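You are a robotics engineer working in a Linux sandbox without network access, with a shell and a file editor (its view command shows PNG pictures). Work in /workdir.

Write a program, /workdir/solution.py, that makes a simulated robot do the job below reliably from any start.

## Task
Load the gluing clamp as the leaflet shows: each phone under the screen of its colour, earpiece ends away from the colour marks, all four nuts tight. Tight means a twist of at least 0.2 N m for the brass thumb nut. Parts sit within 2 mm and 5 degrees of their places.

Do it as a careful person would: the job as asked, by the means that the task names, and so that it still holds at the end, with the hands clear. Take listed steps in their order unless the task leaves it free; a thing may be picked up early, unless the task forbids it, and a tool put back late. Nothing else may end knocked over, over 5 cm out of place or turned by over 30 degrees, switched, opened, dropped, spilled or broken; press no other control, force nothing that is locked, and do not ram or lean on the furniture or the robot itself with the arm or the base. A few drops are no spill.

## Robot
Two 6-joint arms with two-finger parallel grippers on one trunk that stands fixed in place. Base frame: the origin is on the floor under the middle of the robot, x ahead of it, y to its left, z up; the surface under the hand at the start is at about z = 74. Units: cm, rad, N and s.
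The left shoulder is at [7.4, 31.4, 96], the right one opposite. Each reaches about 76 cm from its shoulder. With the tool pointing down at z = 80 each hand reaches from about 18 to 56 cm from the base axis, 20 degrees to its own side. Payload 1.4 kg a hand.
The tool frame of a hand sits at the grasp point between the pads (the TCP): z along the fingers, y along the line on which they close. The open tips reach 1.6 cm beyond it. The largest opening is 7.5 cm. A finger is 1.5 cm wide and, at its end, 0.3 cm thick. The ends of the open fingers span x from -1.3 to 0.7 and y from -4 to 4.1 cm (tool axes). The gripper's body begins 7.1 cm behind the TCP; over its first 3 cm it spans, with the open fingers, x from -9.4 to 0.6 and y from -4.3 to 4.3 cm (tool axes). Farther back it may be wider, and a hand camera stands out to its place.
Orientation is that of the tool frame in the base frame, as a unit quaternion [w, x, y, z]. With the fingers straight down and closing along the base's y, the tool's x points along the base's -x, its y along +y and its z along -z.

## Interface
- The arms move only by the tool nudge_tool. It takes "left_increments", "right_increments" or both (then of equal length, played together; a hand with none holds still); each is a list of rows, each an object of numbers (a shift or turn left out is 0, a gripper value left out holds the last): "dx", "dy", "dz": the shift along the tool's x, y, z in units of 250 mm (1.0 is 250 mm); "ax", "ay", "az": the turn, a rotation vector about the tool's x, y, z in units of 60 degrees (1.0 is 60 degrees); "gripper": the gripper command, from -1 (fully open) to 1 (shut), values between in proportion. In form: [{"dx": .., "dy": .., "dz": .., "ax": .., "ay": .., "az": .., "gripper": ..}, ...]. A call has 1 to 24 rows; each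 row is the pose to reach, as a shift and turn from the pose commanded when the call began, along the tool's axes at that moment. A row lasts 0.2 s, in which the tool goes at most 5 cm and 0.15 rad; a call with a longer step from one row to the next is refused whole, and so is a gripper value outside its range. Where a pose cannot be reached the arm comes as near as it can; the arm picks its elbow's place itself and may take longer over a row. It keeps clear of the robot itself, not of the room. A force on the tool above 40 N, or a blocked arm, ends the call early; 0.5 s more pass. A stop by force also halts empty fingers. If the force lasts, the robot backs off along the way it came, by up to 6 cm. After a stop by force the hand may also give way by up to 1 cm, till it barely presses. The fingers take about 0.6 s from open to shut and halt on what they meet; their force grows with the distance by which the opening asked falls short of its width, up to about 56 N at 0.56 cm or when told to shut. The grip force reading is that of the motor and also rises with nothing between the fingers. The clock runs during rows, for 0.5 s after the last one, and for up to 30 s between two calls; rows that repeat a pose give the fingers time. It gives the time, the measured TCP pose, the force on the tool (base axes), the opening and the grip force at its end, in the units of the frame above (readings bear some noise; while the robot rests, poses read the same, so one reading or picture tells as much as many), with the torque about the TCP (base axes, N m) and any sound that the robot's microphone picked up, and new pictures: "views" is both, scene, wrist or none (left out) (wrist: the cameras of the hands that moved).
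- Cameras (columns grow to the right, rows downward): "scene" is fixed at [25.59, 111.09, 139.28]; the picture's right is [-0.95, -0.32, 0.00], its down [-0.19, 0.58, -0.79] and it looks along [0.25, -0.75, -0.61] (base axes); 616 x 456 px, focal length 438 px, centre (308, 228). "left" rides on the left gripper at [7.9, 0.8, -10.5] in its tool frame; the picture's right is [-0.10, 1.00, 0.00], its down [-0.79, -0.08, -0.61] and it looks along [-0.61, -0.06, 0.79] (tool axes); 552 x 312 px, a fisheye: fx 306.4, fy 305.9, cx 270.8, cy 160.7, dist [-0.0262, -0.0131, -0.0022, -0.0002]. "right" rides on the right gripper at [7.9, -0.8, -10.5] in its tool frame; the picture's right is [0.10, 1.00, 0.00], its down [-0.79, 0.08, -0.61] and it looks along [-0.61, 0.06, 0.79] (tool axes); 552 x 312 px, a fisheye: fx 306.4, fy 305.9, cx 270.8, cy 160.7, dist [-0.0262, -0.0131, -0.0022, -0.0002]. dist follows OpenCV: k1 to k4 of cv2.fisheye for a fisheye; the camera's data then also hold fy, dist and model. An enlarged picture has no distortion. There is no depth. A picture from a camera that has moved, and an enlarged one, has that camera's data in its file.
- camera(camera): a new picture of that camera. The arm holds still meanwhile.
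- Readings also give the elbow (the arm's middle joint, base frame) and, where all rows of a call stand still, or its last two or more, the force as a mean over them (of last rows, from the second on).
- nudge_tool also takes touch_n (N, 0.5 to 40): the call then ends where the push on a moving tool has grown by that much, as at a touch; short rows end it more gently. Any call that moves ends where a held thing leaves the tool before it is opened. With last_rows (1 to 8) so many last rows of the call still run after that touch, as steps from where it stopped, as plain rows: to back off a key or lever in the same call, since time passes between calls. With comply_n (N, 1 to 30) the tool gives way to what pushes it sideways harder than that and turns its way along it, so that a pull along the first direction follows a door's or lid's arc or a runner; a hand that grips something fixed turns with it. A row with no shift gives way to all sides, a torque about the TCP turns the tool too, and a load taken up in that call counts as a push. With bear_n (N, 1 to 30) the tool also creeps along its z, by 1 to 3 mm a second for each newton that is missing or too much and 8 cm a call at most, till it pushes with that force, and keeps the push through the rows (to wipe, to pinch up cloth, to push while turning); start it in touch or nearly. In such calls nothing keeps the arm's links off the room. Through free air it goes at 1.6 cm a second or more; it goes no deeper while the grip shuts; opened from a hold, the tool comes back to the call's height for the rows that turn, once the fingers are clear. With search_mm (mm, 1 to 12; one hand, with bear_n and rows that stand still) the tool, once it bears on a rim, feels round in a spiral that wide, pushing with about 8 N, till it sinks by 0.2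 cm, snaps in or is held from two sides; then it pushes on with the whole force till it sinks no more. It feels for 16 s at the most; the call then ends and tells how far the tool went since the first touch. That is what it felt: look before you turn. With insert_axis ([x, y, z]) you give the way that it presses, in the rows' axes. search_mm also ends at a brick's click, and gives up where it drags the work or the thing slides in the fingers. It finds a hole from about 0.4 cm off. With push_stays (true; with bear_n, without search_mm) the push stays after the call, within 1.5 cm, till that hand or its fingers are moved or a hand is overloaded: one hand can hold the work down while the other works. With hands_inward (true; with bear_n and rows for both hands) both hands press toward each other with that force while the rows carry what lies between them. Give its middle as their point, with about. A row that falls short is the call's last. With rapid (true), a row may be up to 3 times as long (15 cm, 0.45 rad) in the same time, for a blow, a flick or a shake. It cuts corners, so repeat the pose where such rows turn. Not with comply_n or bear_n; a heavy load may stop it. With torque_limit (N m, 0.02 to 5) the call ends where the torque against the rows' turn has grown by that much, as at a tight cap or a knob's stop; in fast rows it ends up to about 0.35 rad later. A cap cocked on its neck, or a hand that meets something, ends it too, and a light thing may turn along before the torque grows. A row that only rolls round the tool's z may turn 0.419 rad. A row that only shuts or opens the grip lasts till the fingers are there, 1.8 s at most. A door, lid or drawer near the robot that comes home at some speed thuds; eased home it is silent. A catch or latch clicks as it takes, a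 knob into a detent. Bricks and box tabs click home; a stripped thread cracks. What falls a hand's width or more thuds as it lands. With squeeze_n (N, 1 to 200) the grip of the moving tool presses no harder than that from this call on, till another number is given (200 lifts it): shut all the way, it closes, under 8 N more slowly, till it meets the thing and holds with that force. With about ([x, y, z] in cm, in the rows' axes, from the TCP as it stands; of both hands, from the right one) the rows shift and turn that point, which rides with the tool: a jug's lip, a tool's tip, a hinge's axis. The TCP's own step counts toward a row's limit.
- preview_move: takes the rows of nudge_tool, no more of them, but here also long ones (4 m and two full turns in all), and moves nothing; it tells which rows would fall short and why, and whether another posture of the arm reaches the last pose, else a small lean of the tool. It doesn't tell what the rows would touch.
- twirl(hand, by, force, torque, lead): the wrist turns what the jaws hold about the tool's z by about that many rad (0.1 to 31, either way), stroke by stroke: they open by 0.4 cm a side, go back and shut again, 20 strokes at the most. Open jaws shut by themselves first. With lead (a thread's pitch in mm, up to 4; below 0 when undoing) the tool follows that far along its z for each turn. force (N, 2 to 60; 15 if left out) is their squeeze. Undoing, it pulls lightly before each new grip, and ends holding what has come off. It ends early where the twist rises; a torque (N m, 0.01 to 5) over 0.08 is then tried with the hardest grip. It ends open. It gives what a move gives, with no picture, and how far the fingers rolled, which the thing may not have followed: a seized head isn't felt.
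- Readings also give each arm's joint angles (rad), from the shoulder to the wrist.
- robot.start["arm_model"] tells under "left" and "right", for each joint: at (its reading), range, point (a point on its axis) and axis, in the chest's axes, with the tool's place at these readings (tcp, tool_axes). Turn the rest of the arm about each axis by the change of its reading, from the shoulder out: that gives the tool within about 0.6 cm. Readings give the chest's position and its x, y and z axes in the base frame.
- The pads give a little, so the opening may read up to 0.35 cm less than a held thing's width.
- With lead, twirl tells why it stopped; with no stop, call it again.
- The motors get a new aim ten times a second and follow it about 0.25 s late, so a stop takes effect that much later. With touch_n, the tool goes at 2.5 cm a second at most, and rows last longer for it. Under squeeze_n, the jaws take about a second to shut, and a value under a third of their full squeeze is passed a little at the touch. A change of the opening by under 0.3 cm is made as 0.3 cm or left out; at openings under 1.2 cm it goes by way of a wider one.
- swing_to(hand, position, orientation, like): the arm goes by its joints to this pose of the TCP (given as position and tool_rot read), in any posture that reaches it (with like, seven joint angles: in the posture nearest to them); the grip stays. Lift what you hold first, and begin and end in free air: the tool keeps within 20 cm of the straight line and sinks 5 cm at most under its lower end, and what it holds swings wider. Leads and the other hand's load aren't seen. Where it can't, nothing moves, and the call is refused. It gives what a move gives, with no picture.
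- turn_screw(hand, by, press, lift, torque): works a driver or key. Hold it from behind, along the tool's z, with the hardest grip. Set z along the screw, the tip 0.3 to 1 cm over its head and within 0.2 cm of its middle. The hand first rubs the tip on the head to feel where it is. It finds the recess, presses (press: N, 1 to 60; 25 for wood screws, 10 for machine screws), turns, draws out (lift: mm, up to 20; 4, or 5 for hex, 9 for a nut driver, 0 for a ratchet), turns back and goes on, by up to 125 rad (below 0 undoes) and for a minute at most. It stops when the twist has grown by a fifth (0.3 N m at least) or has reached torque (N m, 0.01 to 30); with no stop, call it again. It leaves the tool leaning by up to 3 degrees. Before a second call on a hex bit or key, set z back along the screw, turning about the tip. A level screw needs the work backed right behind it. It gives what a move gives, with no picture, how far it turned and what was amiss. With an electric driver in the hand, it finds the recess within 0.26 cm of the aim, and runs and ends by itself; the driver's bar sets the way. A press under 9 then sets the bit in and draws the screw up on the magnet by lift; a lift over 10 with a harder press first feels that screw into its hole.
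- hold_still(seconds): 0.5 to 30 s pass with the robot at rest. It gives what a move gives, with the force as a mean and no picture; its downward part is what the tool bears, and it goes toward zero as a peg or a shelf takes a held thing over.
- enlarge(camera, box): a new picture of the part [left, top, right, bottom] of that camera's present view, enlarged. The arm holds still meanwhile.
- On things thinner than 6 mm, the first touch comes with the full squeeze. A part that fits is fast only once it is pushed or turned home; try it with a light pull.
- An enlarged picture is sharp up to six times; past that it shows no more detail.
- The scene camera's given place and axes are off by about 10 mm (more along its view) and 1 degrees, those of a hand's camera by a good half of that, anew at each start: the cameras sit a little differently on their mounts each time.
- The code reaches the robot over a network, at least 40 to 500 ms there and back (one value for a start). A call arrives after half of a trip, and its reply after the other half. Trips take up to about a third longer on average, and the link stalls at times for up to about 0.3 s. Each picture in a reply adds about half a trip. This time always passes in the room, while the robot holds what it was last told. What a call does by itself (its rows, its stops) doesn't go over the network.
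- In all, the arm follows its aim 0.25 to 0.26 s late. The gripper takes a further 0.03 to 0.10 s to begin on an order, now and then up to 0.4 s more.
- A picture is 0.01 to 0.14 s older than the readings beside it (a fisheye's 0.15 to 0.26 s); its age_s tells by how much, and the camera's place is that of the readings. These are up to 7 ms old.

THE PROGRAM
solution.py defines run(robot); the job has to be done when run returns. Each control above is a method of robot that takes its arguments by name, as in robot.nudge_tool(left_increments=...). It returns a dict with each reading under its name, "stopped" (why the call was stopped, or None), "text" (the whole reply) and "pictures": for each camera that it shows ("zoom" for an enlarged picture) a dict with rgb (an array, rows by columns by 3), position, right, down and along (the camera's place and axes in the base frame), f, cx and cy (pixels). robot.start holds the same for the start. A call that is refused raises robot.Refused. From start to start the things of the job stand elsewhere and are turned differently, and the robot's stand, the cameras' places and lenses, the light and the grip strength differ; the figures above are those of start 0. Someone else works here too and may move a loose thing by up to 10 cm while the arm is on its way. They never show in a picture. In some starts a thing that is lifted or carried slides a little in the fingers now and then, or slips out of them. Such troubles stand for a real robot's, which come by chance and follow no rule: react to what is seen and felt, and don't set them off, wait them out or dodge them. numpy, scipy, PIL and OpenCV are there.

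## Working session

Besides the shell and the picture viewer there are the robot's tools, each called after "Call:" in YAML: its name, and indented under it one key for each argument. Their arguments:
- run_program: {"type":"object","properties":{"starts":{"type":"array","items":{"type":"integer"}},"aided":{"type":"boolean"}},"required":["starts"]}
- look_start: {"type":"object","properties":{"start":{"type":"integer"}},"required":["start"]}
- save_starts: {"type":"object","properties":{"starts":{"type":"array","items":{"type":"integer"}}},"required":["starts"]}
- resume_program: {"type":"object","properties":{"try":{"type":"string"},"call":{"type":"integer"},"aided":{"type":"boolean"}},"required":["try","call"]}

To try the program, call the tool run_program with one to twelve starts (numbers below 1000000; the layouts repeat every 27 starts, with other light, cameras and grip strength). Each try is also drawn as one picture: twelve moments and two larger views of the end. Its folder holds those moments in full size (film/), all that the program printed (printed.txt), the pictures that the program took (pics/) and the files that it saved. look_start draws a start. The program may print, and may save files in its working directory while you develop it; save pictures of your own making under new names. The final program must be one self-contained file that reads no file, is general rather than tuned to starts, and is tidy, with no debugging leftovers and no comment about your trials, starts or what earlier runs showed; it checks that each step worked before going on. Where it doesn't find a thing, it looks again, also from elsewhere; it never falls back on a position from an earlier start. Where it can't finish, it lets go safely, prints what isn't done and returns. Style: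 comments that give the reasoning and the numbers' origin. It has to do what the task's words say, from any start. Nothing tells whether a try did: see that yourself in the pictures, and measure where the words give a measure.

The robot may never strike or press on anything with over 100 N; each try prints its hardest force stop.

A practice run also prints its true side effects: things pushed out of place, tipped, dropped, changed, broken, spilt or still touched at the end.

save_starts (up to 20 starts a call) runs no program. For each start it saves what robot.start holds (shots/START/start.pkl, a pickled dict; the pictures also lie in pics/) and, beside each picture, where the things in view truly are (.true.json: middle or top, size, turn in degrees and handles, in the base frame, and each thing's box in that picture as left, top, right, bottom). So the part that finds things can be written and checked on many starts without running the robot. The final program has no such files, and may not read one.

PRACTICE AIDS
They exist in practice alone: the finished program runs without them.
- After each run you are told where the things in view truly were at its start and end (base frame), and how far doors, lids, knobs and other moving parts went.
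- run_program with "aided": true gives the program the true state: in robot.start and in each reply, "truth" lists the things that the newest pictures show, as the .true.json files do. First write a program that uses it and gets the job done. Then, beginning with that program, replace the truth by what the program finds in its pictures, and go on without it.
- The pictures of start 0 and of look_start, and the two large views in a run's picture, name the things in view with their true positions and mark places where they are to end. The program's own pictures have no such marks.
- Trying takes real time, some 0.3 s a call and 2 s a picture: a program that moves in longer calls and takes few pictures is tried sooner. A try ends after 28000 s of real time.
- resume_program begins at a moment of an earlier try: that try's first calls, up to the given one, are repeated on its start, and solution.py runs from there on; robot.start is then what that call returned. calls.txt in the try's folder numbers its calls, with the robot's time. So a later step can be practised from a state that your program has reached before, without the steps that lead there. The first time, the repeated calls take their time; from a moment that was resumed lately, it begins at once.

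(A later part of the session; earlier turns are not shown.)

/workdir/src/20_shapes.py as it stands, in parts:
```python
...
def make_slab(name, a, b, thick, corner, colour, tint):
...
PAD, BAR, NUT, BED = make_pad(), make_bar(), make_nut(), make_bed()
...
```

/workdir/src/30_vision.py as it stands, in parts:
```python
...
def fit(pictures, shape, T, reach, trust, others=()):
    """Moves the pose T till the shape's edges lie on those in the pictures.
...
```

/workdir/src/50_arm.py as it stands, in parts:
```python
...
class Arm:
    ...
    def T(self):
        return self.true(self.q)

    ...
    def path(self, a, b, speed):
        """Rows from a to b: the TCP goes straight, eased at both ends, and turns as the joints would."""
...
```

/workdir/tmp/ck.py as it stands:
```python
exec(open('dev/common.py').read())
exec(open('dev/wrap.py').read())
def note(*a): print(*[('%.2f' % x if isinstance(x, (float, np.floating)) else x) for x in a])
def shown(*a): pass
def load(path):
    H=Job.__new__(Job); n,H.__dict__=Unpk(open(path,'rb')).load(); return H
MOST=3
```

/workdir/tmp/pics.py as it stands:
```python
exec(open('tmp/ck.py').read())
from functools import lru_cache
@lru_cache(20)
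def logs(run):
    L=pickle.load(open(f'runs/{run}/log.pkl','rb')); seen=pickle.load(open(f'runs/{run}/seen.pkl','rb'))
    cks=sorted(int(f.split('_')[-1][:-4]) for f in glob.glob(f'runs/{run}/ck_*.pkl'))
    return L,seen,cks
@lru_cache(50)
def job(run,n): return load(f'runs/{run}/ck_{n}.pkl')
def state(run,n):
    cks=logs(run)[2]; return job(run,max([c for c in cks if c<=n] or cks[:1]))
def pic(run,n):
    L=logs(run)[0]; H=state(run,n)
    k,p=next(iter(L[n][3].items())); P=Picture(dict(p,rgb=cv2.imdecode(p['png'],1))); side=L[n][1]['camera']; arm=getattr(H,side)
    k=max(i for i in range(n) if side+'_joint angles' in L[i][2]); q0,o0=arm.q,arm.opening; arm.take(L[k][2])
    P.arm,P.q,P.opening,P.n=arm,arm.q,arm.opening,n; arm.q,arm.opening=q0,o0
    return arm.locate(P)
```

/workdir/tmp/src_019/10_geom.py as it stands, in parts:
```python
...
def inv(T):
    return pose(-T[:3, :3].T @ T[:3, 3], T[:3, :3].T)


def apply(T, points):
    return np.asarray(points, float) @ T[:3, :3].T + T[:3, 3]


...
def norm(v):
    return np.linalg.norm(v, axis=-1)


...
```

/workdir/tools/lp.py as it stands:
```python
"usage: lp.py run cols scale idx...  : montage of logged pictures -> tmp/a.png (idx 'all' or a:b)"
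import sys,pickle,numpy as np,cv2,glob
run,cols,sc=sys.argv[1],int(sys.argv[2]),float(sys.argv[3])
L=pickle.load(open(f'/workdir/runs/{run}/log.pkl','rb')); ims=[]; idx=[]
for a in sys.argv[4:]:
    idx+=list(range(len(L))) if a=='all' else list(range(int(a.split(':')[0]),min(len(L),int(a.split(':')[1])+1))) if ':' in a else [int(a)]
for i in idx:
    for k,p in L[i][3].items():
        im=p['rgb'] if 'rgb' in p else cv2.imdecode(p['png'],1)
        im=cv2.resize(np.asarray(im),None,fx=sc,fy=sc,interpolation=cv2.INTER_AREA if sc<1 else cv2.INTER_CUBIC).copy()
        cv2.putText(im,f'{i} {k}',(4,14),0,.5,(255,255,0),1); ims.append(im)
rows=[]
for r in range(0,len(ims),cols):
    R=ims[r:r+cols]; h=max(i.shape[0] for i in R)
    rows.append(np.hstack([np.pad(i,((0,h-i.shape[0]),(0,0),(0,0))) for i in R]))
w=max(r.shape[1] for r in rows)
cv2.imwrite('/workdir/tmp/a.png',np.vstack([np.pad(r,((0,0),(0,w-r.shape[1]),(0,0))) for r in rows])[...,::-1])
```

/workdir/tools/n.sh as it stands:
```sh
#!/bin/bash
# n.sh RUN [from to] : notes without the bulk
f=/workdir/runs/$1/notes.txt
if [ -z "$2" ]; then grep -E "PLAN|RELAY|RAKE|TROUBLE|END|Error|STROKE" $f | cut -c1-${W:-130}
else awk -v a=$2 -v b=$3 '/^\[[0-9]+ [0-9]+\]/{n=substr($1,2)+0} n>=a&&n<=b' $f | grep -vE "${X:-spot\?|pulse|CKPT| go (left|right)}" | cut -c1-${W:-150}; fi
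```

```bash
cd /workdir && python3 tools/ov.py 021_start9 2 1.25 181 184 186 && cp tmp/a.png tmp/b.png && python3 tools/lp.py 021_start9 2 1.25 184 186 190 && tools/n.sh 021_start9 59 186 | grep held | awk '{print $1,$4,$6,$7,$8,$9,$10,$11,$12}' | head -50 | tr '\n' ';'
```

```text
[62 0.94 199 [-0.01 -0.01 0.04 -0.00 0.01 -0.00];[64 0.88 185 [-0.00 -0.06 0.00 0.00 -0.00 0.00];[71 0.90 189 [ 0.01 0.26 -0.02 -0.00 -0.00;[74 0.87 183 [-0.01 -0.15 0.01 0.00 0.00 -0.00];[76 0.87 184 [-0.00 -0.07 0.01 0.00 0.00 0.00];[78 0.86 179 [ 0.01 0.33 -0.04 0.00 -0.00;[81 0.88 184 [-0.01 -0.23 0.02 0.00 0.00 -0.00];[85 0.90 187 [ 0.01 0.21 -0.01 -0.00 -0.00;[88 0.89 187 [-0.01 -0.21 0.02 0.00 0.00 -0.00];[90 0.85 178 [-0.00 0.03 -0.02 0.01 -0.00 0.00];[92 0.84 175 [-0.00 -0.12 0.00 0.00 -0.00 -0.00];[100 0.90 189 [ 0.01 0.24 -0.01 -0.00 -0.00;[102 0.89 187 [-0.01 -0.18 0.01 0.00 0.00 -0.00];[106 0.88 184 [-0.00 -0.08 0.00 0.00 -0.00 0.00];[108 0.84 175 [-0.00 -0.04 0.02 -0.00 -0.00 0.00];[110 0.86 179 [ 0.00 0.10 -0.00 -0.00 -0.00;[116 0.90 188 [ 0.01 0.22 -0.01 -0.00 -0.00;[120 0.88 184 [-0.01 -0.19 0.01 0.00 0.00 -0.00];[124 0.91 191 [ 0.01 0.19 -0.01 -0.00 -0.00;[126 0.85 178 [-0.00 -0.16 0.02 -0.00 0.00 0.00];[128 0.86 180 [ 0.01 0.36 -0.03 -0.01 -0.00;[133 0.89 186 [-0.01 -0.30 0.02 0.00 0.00 -0.00];[142 0.89 185 [-0.00 -0.13 0.00 0.00 -0.00 0.00];[147 0.91 191 [ 0.01 0.23 -0.01 -0.00 -0.00;[149 0.87 183 [-0.00 -0.16 0.02 -0.01 0.00 0.00];[151 0.83 175 [-0.00 -0.08 0.01 0.00 0.00 -0.00];[159 0.88 184 [-0.00 -0.04 0.00 0.00 -0.00 0.00];[163 0.86 180 [-0.00 -0.04 0.00 0.00 0.00 0.00];[165 0.87 182 [ 0.01 0.30 -0.01 -0.01 -0.00;[172 0.88 186 [-0.01 -0.17 0.01 0.00 -0.00 -0.00];[181 0.90 188 [ 0.01 0.21 -0.01 -0.00 -0.00;[184 0.88 185 [-0.01 -0.19 0.01 0.00 0.00 -0.00];[186 0.79 165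 [-0.00 -0.05 0.00 -0.00 -0.00 0.00];
```

View /workdir/tmp/b.png

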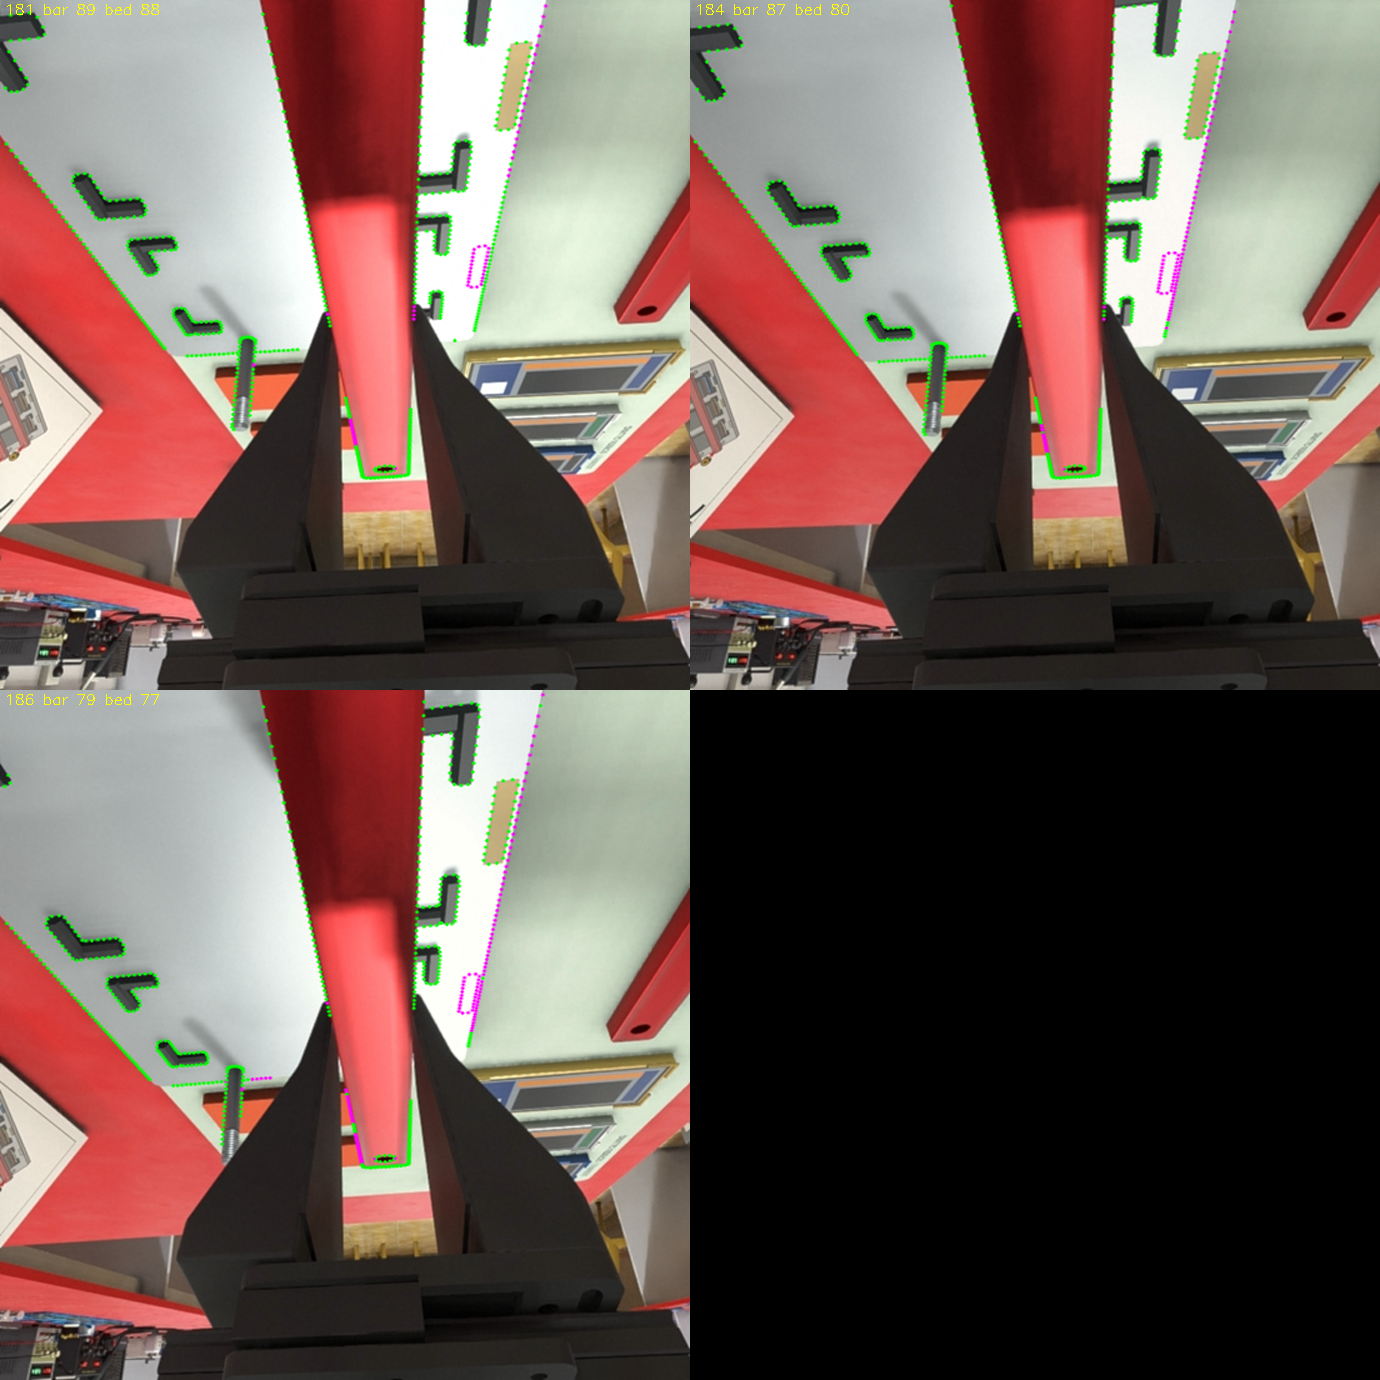

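```bash
cd /workdir && python3 - <<'E'
import pickle,numpy as np
for s in range(14):
    p=pickle.load(open(f'shots/{s}/start.pkl','rb'))['pictures']['scene']; print(s,np.round(p['position']),np.round(p['along'],2),round(p['f']))
E
X="pulse|CKPT|spot\?" W=150 tools/n.sh 021_start12 143 182 | grep -vE "  bed"; python3 tools/ov.py 021_start12 3 0.8 170:180
```

```text
0 [ 26. 111. 139.] [ 0.25 -0.75 -0.61] 438
1 [ -5.  74. 159.] [ 0.48 -0.41 -0.77] 559
2 [ 34. -79. 109.] [ 0.17  0.94 -0.3 ] 572
3 [  1. -36. 173.] [ 0.34  0.37 -0.86] 473
4 [-79. -98. 227.] [ 0.56  0.52 -0.65] 626
5 [-44. -96. 198.] [ 0.48  0.58 -0.66] 626
6 [ 21.  90. 148.] [ 0.33 -0.66 -0.67] 429
7 [ -7.  85. 196.] [ 0.39 -0.45 -0.81] 566
8 [-14. 120. 166.] [ 0.42 -0.67 -0.61] 626
9 [ 29. 113. 141.] [ 0.24 -0.76 -0.6 ] 484
10 [ -3.  94. 194.] [ 0.36 -0.48 -0.8 ] 579
11 [-13.  97. 189.] [ 0.41 -0.49 -0.77] 561
12 [ 48.  88. 161.] [ 0.11 -0.63 -0.77] 398
13 [  7. 110. 187.] [ 0.34 -0.57 -0.75] 575
[143 292] go left [ 0.29  0.64  1.80  0.47  1.00 -1.24] miss [-0.09  0.38  0.09  0.07 -0.00 -0.14] [-0.16  0.11 -0.30]
[144 292]   held 0.83 0.85 163 [ 0.02 -0.08  0.17 -0.00 -0.02  0.00] [0.01 0.25 0.02]
[144 292] carry at 84.07
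[145 296] go left [ 0.20  1.18  0.57  0.96  1.03 -1.36] miss [-0.11  2.68 -3.70  3.20  0.17  0.08] [-0.40  0.24 -1.01]
[146 296]   held 0.76 0.83 151 [-0.00 -0.02 -0.03  0.00  0.01 -0.00] [0.01 0.25 0.02]
[146 296] miss [-1.19  0.13  1.36  0.52  2.72  0.06]
[147 300] hop [ 0.43  0.39  1.56  0.76 -0.08  1.02] [-1.18 -0.28 -1.42] [-0.21 -0.97 -0.52 -0.32 -0.11 -0.35] [0.48 1.49 0.86 0.90 0.72 0.91]
[148 304] hop [-0.22 -0.37  1.22 -0.39  0.53 -0.07] [-0.12  0.42 -0.32] [-0.10 -0.79 -0.92 -0.13 -0.37 -0.32] [0.45 1.53 0.76 0.85 0.79 0.90]
[152 311] hop [-0.18  0.20  0.33  0.42  0.15 -0.07] [-0.26  0.28 -0.47] [-0.01 -0.89 -1.09 -0.34 -0.45 -0.28] [0.43 1.51 0.71 0.91 0.81 0.89]
[155 314]   held 0.55 0.82 119 [-0.00 -1.34 -0.11  0.03 -0.01  0.00] [0.02 0.25 0.04]
[155 314] miss [ 1.00 -1.36  2.76  1.22 -3.11  0.06]
[156 318] hop [-0.01  0.55 -0.35  0.27  0.25 -0.18] [-0.05  0.09 -0.41] [-0.01 -1.16 -0.91 -0.48 -0.57 -0.19] [0.42 1.44 0.76 0.94 0.84 0.87]
[160 325] hop [-0.06 -0.60  1.63 -1.04  0.04 -0.19] [-0.08  0.09 -0.20] [ 0.02 -0.86 -1.31 -0.08 -0.59 -0.10] [0.42 1.52 0.66 0.84 0.85 0.85]
[164 329]   held 0.77 0.76 154 [-0.00  1.33  0.09 -0.00  0.00  0.00] [0.01 0.26 0.02]
[164 329] miss [ 0.57  1.17  1.66 -0.20 -1.76 -0.06]
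[165 334] hop [-0.21  0.11  0.12  0.06 -0.36 -0.11] [-0.06  0.13 -0.16] [ 0.13 -0.92 -1.37 -0.11 -0.42 -0.04] [0.39 1.50 0.66 0.85 0.80 0.83]
[167 339] hop [ 0.09 -0.40  1.62 -0.31 -0.00  0.20] [-0.47 -0.01 -0.50] [ 0.08 -0.72 -1.50  0.05 -0.42 -0.14] [0.40 1.55 0.66 0.81 0.80 0.86]
[168 342] hop [ 0.21  0.99 -0.20  0.07  0.24  0.02] [-0.21 -0.12 -0.92] [-0.02 -1.12 -1.40  0.01 -0.53 -0.15] [0.43 1.45 0.68 0.82 0.83 0.86]
[173 347]   held 0.66 0.82 147 [-0.02 -0.76 -0.05  0.01 -0.03 -0.00] [0.02 0.24 0.03]
[173 347] miss [ 0.56 -1.11  3.02  0.81 -3.73 -0.36]
[174 350] lower 3.82 6.15 [-0.42 -0.01 -3.93  0.00  0.05 -0.00] [-3.2, -0.3, -1.1]
[175 350]   held 0.77 0.69 165 [ 0.01  1.14  0.10 -0.01 -0.01  0.00] [0.01 0.25 0.02]
[175 350] miss [-0.02  0.06 -0.75  0.09 -1.55 -0.07]
[179 356] go left [ 0.20  1.16  0.57  0.96  1.01 -1.36] miss [ 0.03 -1.84  0.52 -1.11  0.03  0.04] [ 0.53 -0.12  1.73]
[179 356] direct cost inf
[180 360] go left [ 0.20  0.99  0.89  0.76  1.39 -0.38] miss [-0.29 -0.47 -1.40 -0.12 -0.32 -0.05] [0.77 0.06 1.26]
[182 364] go left [0.32 0.99 0.89 0.75 1.77 0.35] miss [-0.05 -0.64 -1.03 -0.21 -0.45  0.03] [ 0.60 -0.27  1.20]
```

View /workdir/tmp/a.png

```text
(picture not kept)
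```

```bash
cd /workdir && grep -n "'any')" src/20_shapes.py | head && grep -n "brass" src/*.py && cat tmp/plan.py && cat tools/ed.py
```

```text
140:        shape.line((end * 14.5, -0.8, 0.02), (end * 14.5, 0.8, 0.02), (end, 0, 0), 'any')
148:    shape.solid(prism(circle(1.3), -0.9, 0), 'any')
177:                    + [(*p, STUD_TOP) for p in circle(0.23, 24, centre)], 'any')
src/20_shapes.py:151:    shape.patch('brass', 1.0, np.vstack([circle(r) for r in (0.65, 0.9, 1.15)]))
src/20_shapes.py:152:    shape.patch('brass', -1.0, np.vstack([circle(r) for r in (2.0, 2.3)]))
src/30_vision.py:51:        'brass': np.maximum(hues(30, 72) * ramp(sat, 0.25, 0.4) * lit, ramp(value, 1.35, 1.5)),
exec(open('tmp/ck.py').read())
np.set_printoptions(precision=1,floatmode='fixed')
def ckpt(*a): pass
class R: pass
class M(Job):
    def approach(s,*a): return True
    def take(s,arm,t,hold):
        if t.shape.kind=='screen' and not any(norm((t.T-T)[:2,3])<3 for T in s.stands): s.stands.append(t.T)
    def put(s,arm,t,held,end,seat): t.seat=seat; t.T=s.bed.T@seat
    def set_down(s,arm,t,held,spot): t.T=spot
    def push(s,arm,t,way,end): t.T=t.T@end
    def look_at(s,t): pass
    def lose(s,t): print('  look',t.shape.name)
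    def inspect(s): pass
    def look_at(s,t): pass
    def search(s,*a): print('search')
    def recover(s): raise SystemExit
def truth(n):
    T={}
    for c in ['scene','left','right']:
        for t in json.load(open(f'shots/{n}/pics/000_{c}.true.json'))['things']: T[(t['name'],tuple(t['centre']))]=t
    return list(T.values())
def mock(n):
    r=R(); r.start=pickle.load(open(f'shots/{n}/start.pkl','rb')); J=M(r)
    for t in truth(n):
        w=t['name'].split(); col=[c for c in COLOURS if c in w]
        sh=BED if 'bed' in w else PHONE[col[0]] if 'phone' in w else SCREEN[col[0]] if 'screen' in w else PAD if 'pad' in w else PLATEN if 'platen' in w else BAR if 'bar' in w else NUT if 'nut' in w else None
        if sh is None: continue
        yaw=(t['yaw']+90+90*(sh is BAR))*DEG
        th=Thing(sh,flat(*t['centre'][:2],74+sh.top,yaw))
        if sh is BED: J.bed=th
        else: J.things.append(th)
    bx,by=J.bed.T[:2,3]
    while sum(t.shape is NUT for t in J.things)<4:
        th=Thing(NUT,flat(bx-J.random.uniform(21,25),by+J.random.uniform(-20,20),75.8))
        if J.clear(th,th.T,1.5): J.things.append(th)
    return J
if __name__=='__main__':
  quiet='q' in sys.argv
  _n=note
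  def note(*a):
    if not(quiet and (a[0]=='PLAN' and a[7]<30 and a[9]<3 or a[0]=='direct cost')): _n(*a,' %.0fs'%(time.time()-t0))
  for n in [a for a in sys.argv[1:] if a!='q']:
    J=mock(n); print('== start',n,J.bed.T[:2,3],[(t.shape.name,t.T[:2,3],round(heading(t.T)/DEG)) for t in J.things if t.shape is BAR],[s.name for s in J.missing(COUNT)]); t0=time.time()
    try: J.load_bed()
    except SystemExit: print('FAILED')
    else:
      for t in J.things:
        if t.shape is NUT: J.stroke(t,3.0)
def P(n):
    import glob
    return glob.glob(f'/workdir/src/{n}*.py')[0] if isinstance(n,int) else n
def sub(path, old, new):
    path=P(path); s=open(path).read(); assert s.count(old)==1,(path,old[:60],s.count(old)); open(path,'w').write(s.replace(old,new))
def cut(path, a, b, new):
    path=P(path); s=open(path).read(); assert s.count(a)==1,(path,a[:60],s.count(a)); i=s.index(a); j=s.index(b,i) if b else len(s); open(path,'w').write(s[:i]+new+s[j:])
```

```bash
cd /workdir && cat > tmp/body.py <<'E'
exec(open('tmp/pics.py').read())
import os
for run in sorted(os.listdir('runs')):
    if not os.path.exists(f'runs/{run}/log.pkl') or run<'012': continue
    L=pickle.load(open(f'runs/{run}/log.pkl','rb')); low=[]
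    for i,l in enumerate(L):
        if len(l)<4 or 'left_position' not in l[2]: continue
        r=l[2]; T=q2T(r['left_position'],r['left_tool_rot']); c=apply(T,(7.9,.8,-10.5))
        f=[v for k,v in r.items() if 'reach' in k and 'body' in str(v)]
        if f: print(run,i,T[:3,3],'cam',c,'r %.1f'%norm(c[:2]-(6,30)),f[0][:90])
        elif c[0]<21 and c[2]<90: low.append(tuple(c.round(1).tolist()))
    if low: print('   ok',run,sorted(set(low))[:4])
E
timeout 300 python3 tmp/body.py
cat > tmp/bar2.py <<'E'
exec(open('tmp/pics.py').read())
cases={'021_start9':([78,90,108,126,149,165,219,235,250],[]),'021_start1':([155],[119,171]),'021_start6':([134,155,177,194],[100,217]),'021_start12':([80],[130])}
def bar(b):
    shape = make_slab('bar', 14.5, b, 1.0, 0.25, 'red', 'red'); shape.lines=BAR.lines; return shape
for b in (1.1,1.085,1.07):
  print('b',b); s=bar(b)
  for run,(tips,seated) in cases.items():
    L,seen,_=logs(run); out=[]
    for n in tips+seated:
        n=min((x[0] for x in seen if x[1]=='bar'),key=lambda m:abs(m-n))
        P=pic(run,n); Tb=P.T@[x[2] for x in seen if x[0]==n and x[1]=='bed'][-1]; T=P.T@[x[2] for x in seen if x[0]==n and x[1]=='bar'][-1]
        for _ in range(4): r=fit([P],s,T,.15,(.5,.3,.05,.03)); T=r.T
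        X=inv(Tb)@T; sg=np.sign((inv(Tb)@P.T)[1,2]); far=apply(X,(13.3*np.sign(X[1,0])*sg,0,0))
        print('  ',run[4:],n,'%.2f ahead %.2f z %.2f zfar %.2f'%(r.share,X[1,3]*sg,X[2,3],far[2]))
E
timeout 300 python3 tmp/bar2.py; grep gripped runs/021_*/notes.txt | awk '{print $4,$5}' | sort | uniq -c | tr '\n' ';'
```

```text
014_start1 46 [22.08 28.49 85.44] cam [14.90 28.83 96.47] r 9.0 row 12 (row 12: the arm would meet the robot's body; short by 1.9 cm and 0.017 rad)
   ok 019_start1 [(20.9, 45.6, 89.9)]
021_start1 485 [21.33 38.14 85.37] cam [15.02 33.06 95.74] r 9.5 row 4 (row 4: the arm would meet the robot's body; short by 0.2 cm and 0.14 rad)
021_start1 487 [21.84 38.48 85.31] cam [14.92 33.46 95.32] r 9.6 row 3 (row 3: the arm would meet the robot's body; short by 0.9 cm and 0.14 rad)
021_start1 489 [22.32 38.79 85.65] cam [14.66 33.95 95.20] r 9.5 row 3 (row 3: the arm would meet the robot's body; short by 0.1 cm and 0.14 rad)
021_start1 491 [22.61 39.01 85.47] cam [14.52 34.30 94.73] r 9.5 row 2 (row 2: the arm would meet the robot's body; short by 0.4 cm and 0.035 rad)
021_start1 493 [22.94 39.30 85.74] cam [14.41 34.66 94.63] r 9.6 row 2 (row 2: the arm would meet the robot's body; short by 0.2 cm and 0.07 rad)
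021_start1 495 [23.03 39.46 85.55] cam [14.24 34.95 94.25] r 9.6 row 2 (row 2: the arm would meet the robot's body; short by 0.7 cm and 0.052 rad)
   ok 021_start1 [(14.6, 21.5, 87.5), (15.7, 21.1, 88.7), (15.9, 21.0, 88.6), (16.9, 1.5, 86.6)]
   ok 021_start6 [(20.6, 9.4, 85.0)]
021_start9 408 [27.38 13.13 81.33] cam [18.25  5.15 86.46] r 27.7 row 2 (row 2: the arm would meet the robot's body; short by 1.3 cm and 0.0 rad)
021_start9 410 [27.51 13.05 81.33] cam [18.39  5.07 86.47] r 27.8 row 1 (row 1: the arm would meet the robot's body; short by 0.6 cm and 0.0 rad)
   ok 021_start9 [(18.2, 5.2, 89.1), (18.3, 5.1, 86.4), (18.3, 8.8, 88.2), (18.4, 5.0, 86.5)]
b 1.1
   start9 78 0.82 ahead 0.09 z 5.94 zfar 6.00
   start9 90 0.81 ahead -0.38 z 5.93 zfar 6.00
   start9 108 0.83 ahead 0.43 z 5.93 zfar 5.99
   start9 126 0.83 ahead 0.21 z 5.94 zfar 6.00
   start9 149 0.85 ahead -0.51 z 5.93 zfar 5.99
   start9 165 0.85 ahead 0.83 z 5.94 zfar 6.00
   start9 219 0.83 ahead 0.09 z 5.92 zfar 5.99
   start9 235 0.82 ahead -0.34 z 5.92 zfar 5.98
   start9 250 0.84 ahead 0.44 z 5.92 zfar 5.97
   start1 155 0.92 ahead 0.22 z 5.96 zfar 5.98
   start1 120 0.97 ahead 0.36 z 1.18 zfar 1.03
   start1 172 0.96 ahead 0.12 z 1.14 zfar 1.09
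   start6 134 0.84 ahead 2.80 z 6.06 zfar 5.85
   start6 155 0.87 ahead 0.57 z 5.89 zfar 5.89
   start6 177 0.88 ahead 1.56 z 5.94 zfar 5.93
   start6 194 0.90 ahead 0.95 z 5.97 zfar 5.90
   start6 101 0.95 ahead 0.31 z 1.13 zfar 1.03
   start6 218 0.95 ahead 0.41 z 1.12 zfar 0.99
   start12 80 0.95 ahead 0.30 z 5.93 zfar 5.93
   start12 131 0.95 ahead 0.48 z 1.06 zfar 0.93
b 1.085
   start9 78 0.81 ahead -0.26 z 6.04 zfar 6.11
   start9 90 0.81 ahead -0.72 z 6.04 zfar 6.11
   start9 108 0.83 ahead 0.09 z 6.03 zfar 6.10
   start9 126 0.84 ahead -0.13 z 6.04 zfar 6.11
   start9 149 0.84 ahead -0.84 z 6.03 zfar 6.09
   start9 165 0.83 ahead 0.49 z 6.04 zfar 6.10
   start9 219 0.84 ahead -0.26 z 6.03 zfar 6.10
   start9 235 0.83 ahead -0.66 z 6.03 zfar 6.09
   start9 250 0.83 ahead 0.10 z 6.03 zfar 6.08
   start1 155 0.92 ahead -0.06 z 6.06 zfar 6.08
   start1 120 0.95 ahead 0.04 z 1.29 zfar 1.14
   start1 172 0.96 ahead -0.18 z 1.25 zfar 1.20
   start6 134 0.85 ahead 2.48 z 6.14 zfar 5.93
   start6 155 0.88 ahead 0.27 z 5.97 zfar 5.96
   start6 177 0.86 ahead 1.26 z 6.02 zfar 6.00
   start6 194 0.89 ahead 0.62 z 6.05 zfar 5.98
   start6 101 0.95 ahead -0.03 z 1.25 zfar 1.14
   start6 218 0.93 ahead -0.06 z 1.26 zfar 1.13
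   start12 80 0.96 ahead -0.00 z 6.00 zfar 6.00
   start12 131 0.96 ahead 0.14 z 1.21 zfar 1.07
b 1.07
   start9 78 0.79 ahead -0.56 z 6.15 zfar 6.20
   start9 90 0.79 ahead -1.02 z 6.14 zfar 6.21
   start9 108 0.80 ahead -0.22 z 6.14 zfar 6.20
   start9 126 0.80 ahead -0.45 z 6.15 zfar 6.21
   start9 149 0.82 ahead -1.16 z 6.13 zfar 6.19
   start9 165 0.81 ahead 0.17 z 6.14 zfar 6.20
   start9 219 0.80 ahead -0.56 z 6.14 zfar 6.20
   start9 235 0.79 ahead -0.99 z 6.14 zfar 6.20
   start9 250 0.81 ahead -0.21 z 6.14 zfar 6.18
   start1 155 0.93 ahead -0.35 z 6.17 zfar 6.18
   start1 120 0.95 ahead -0.28 z 1.39 zfar 1.24
   start1 172 0.92 ahead -0.81 z 1.47 zfar 1.43
   start6 134 0.85 ahead 2.13 z 6.22 zfar 6.01
   start6 155 0.86 ahead -0.06 z 6.05 zfar 6.04
   start6 177 0.86 ahead 0.94 z 6.09 zfar 6.07
   start6 194 0.89 ahead 0.31 z 6.13 zfar 6.05
   start6 101 0.95 ahead -0.36 z 1.36 zfar 1.26
   start6 218 0.92 ahead -0.24 z 1.40 zfar 1.28
   start12 80 0.95 ahead -0.29 z 6.08 zfar 6.07
   start12 131 0.94 ahead -0.17 z 1.34 zfar 1.19
      1 2.11 50.10;      1 2.11 50.90;      1 2.13 51.40;      1 2.13 51.90;      1 2.14 51.30;      1 2.15 50.80;      1 2.16 49.80;      1 2.16 50.80;      1 2.35 18.40;      1 2.35 19.50;      1 2.36 18.40;      1 2.36 18.80;      1 2.36 19.40;      1 2.38 19.20;      1 2.41 19.20;      1 2.42 18.70;      1 2.46 19.10;      1 2.49 20.20;      1 2.50 18.50;      1 2.50 19.40;      1 2.52 19.60;
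```

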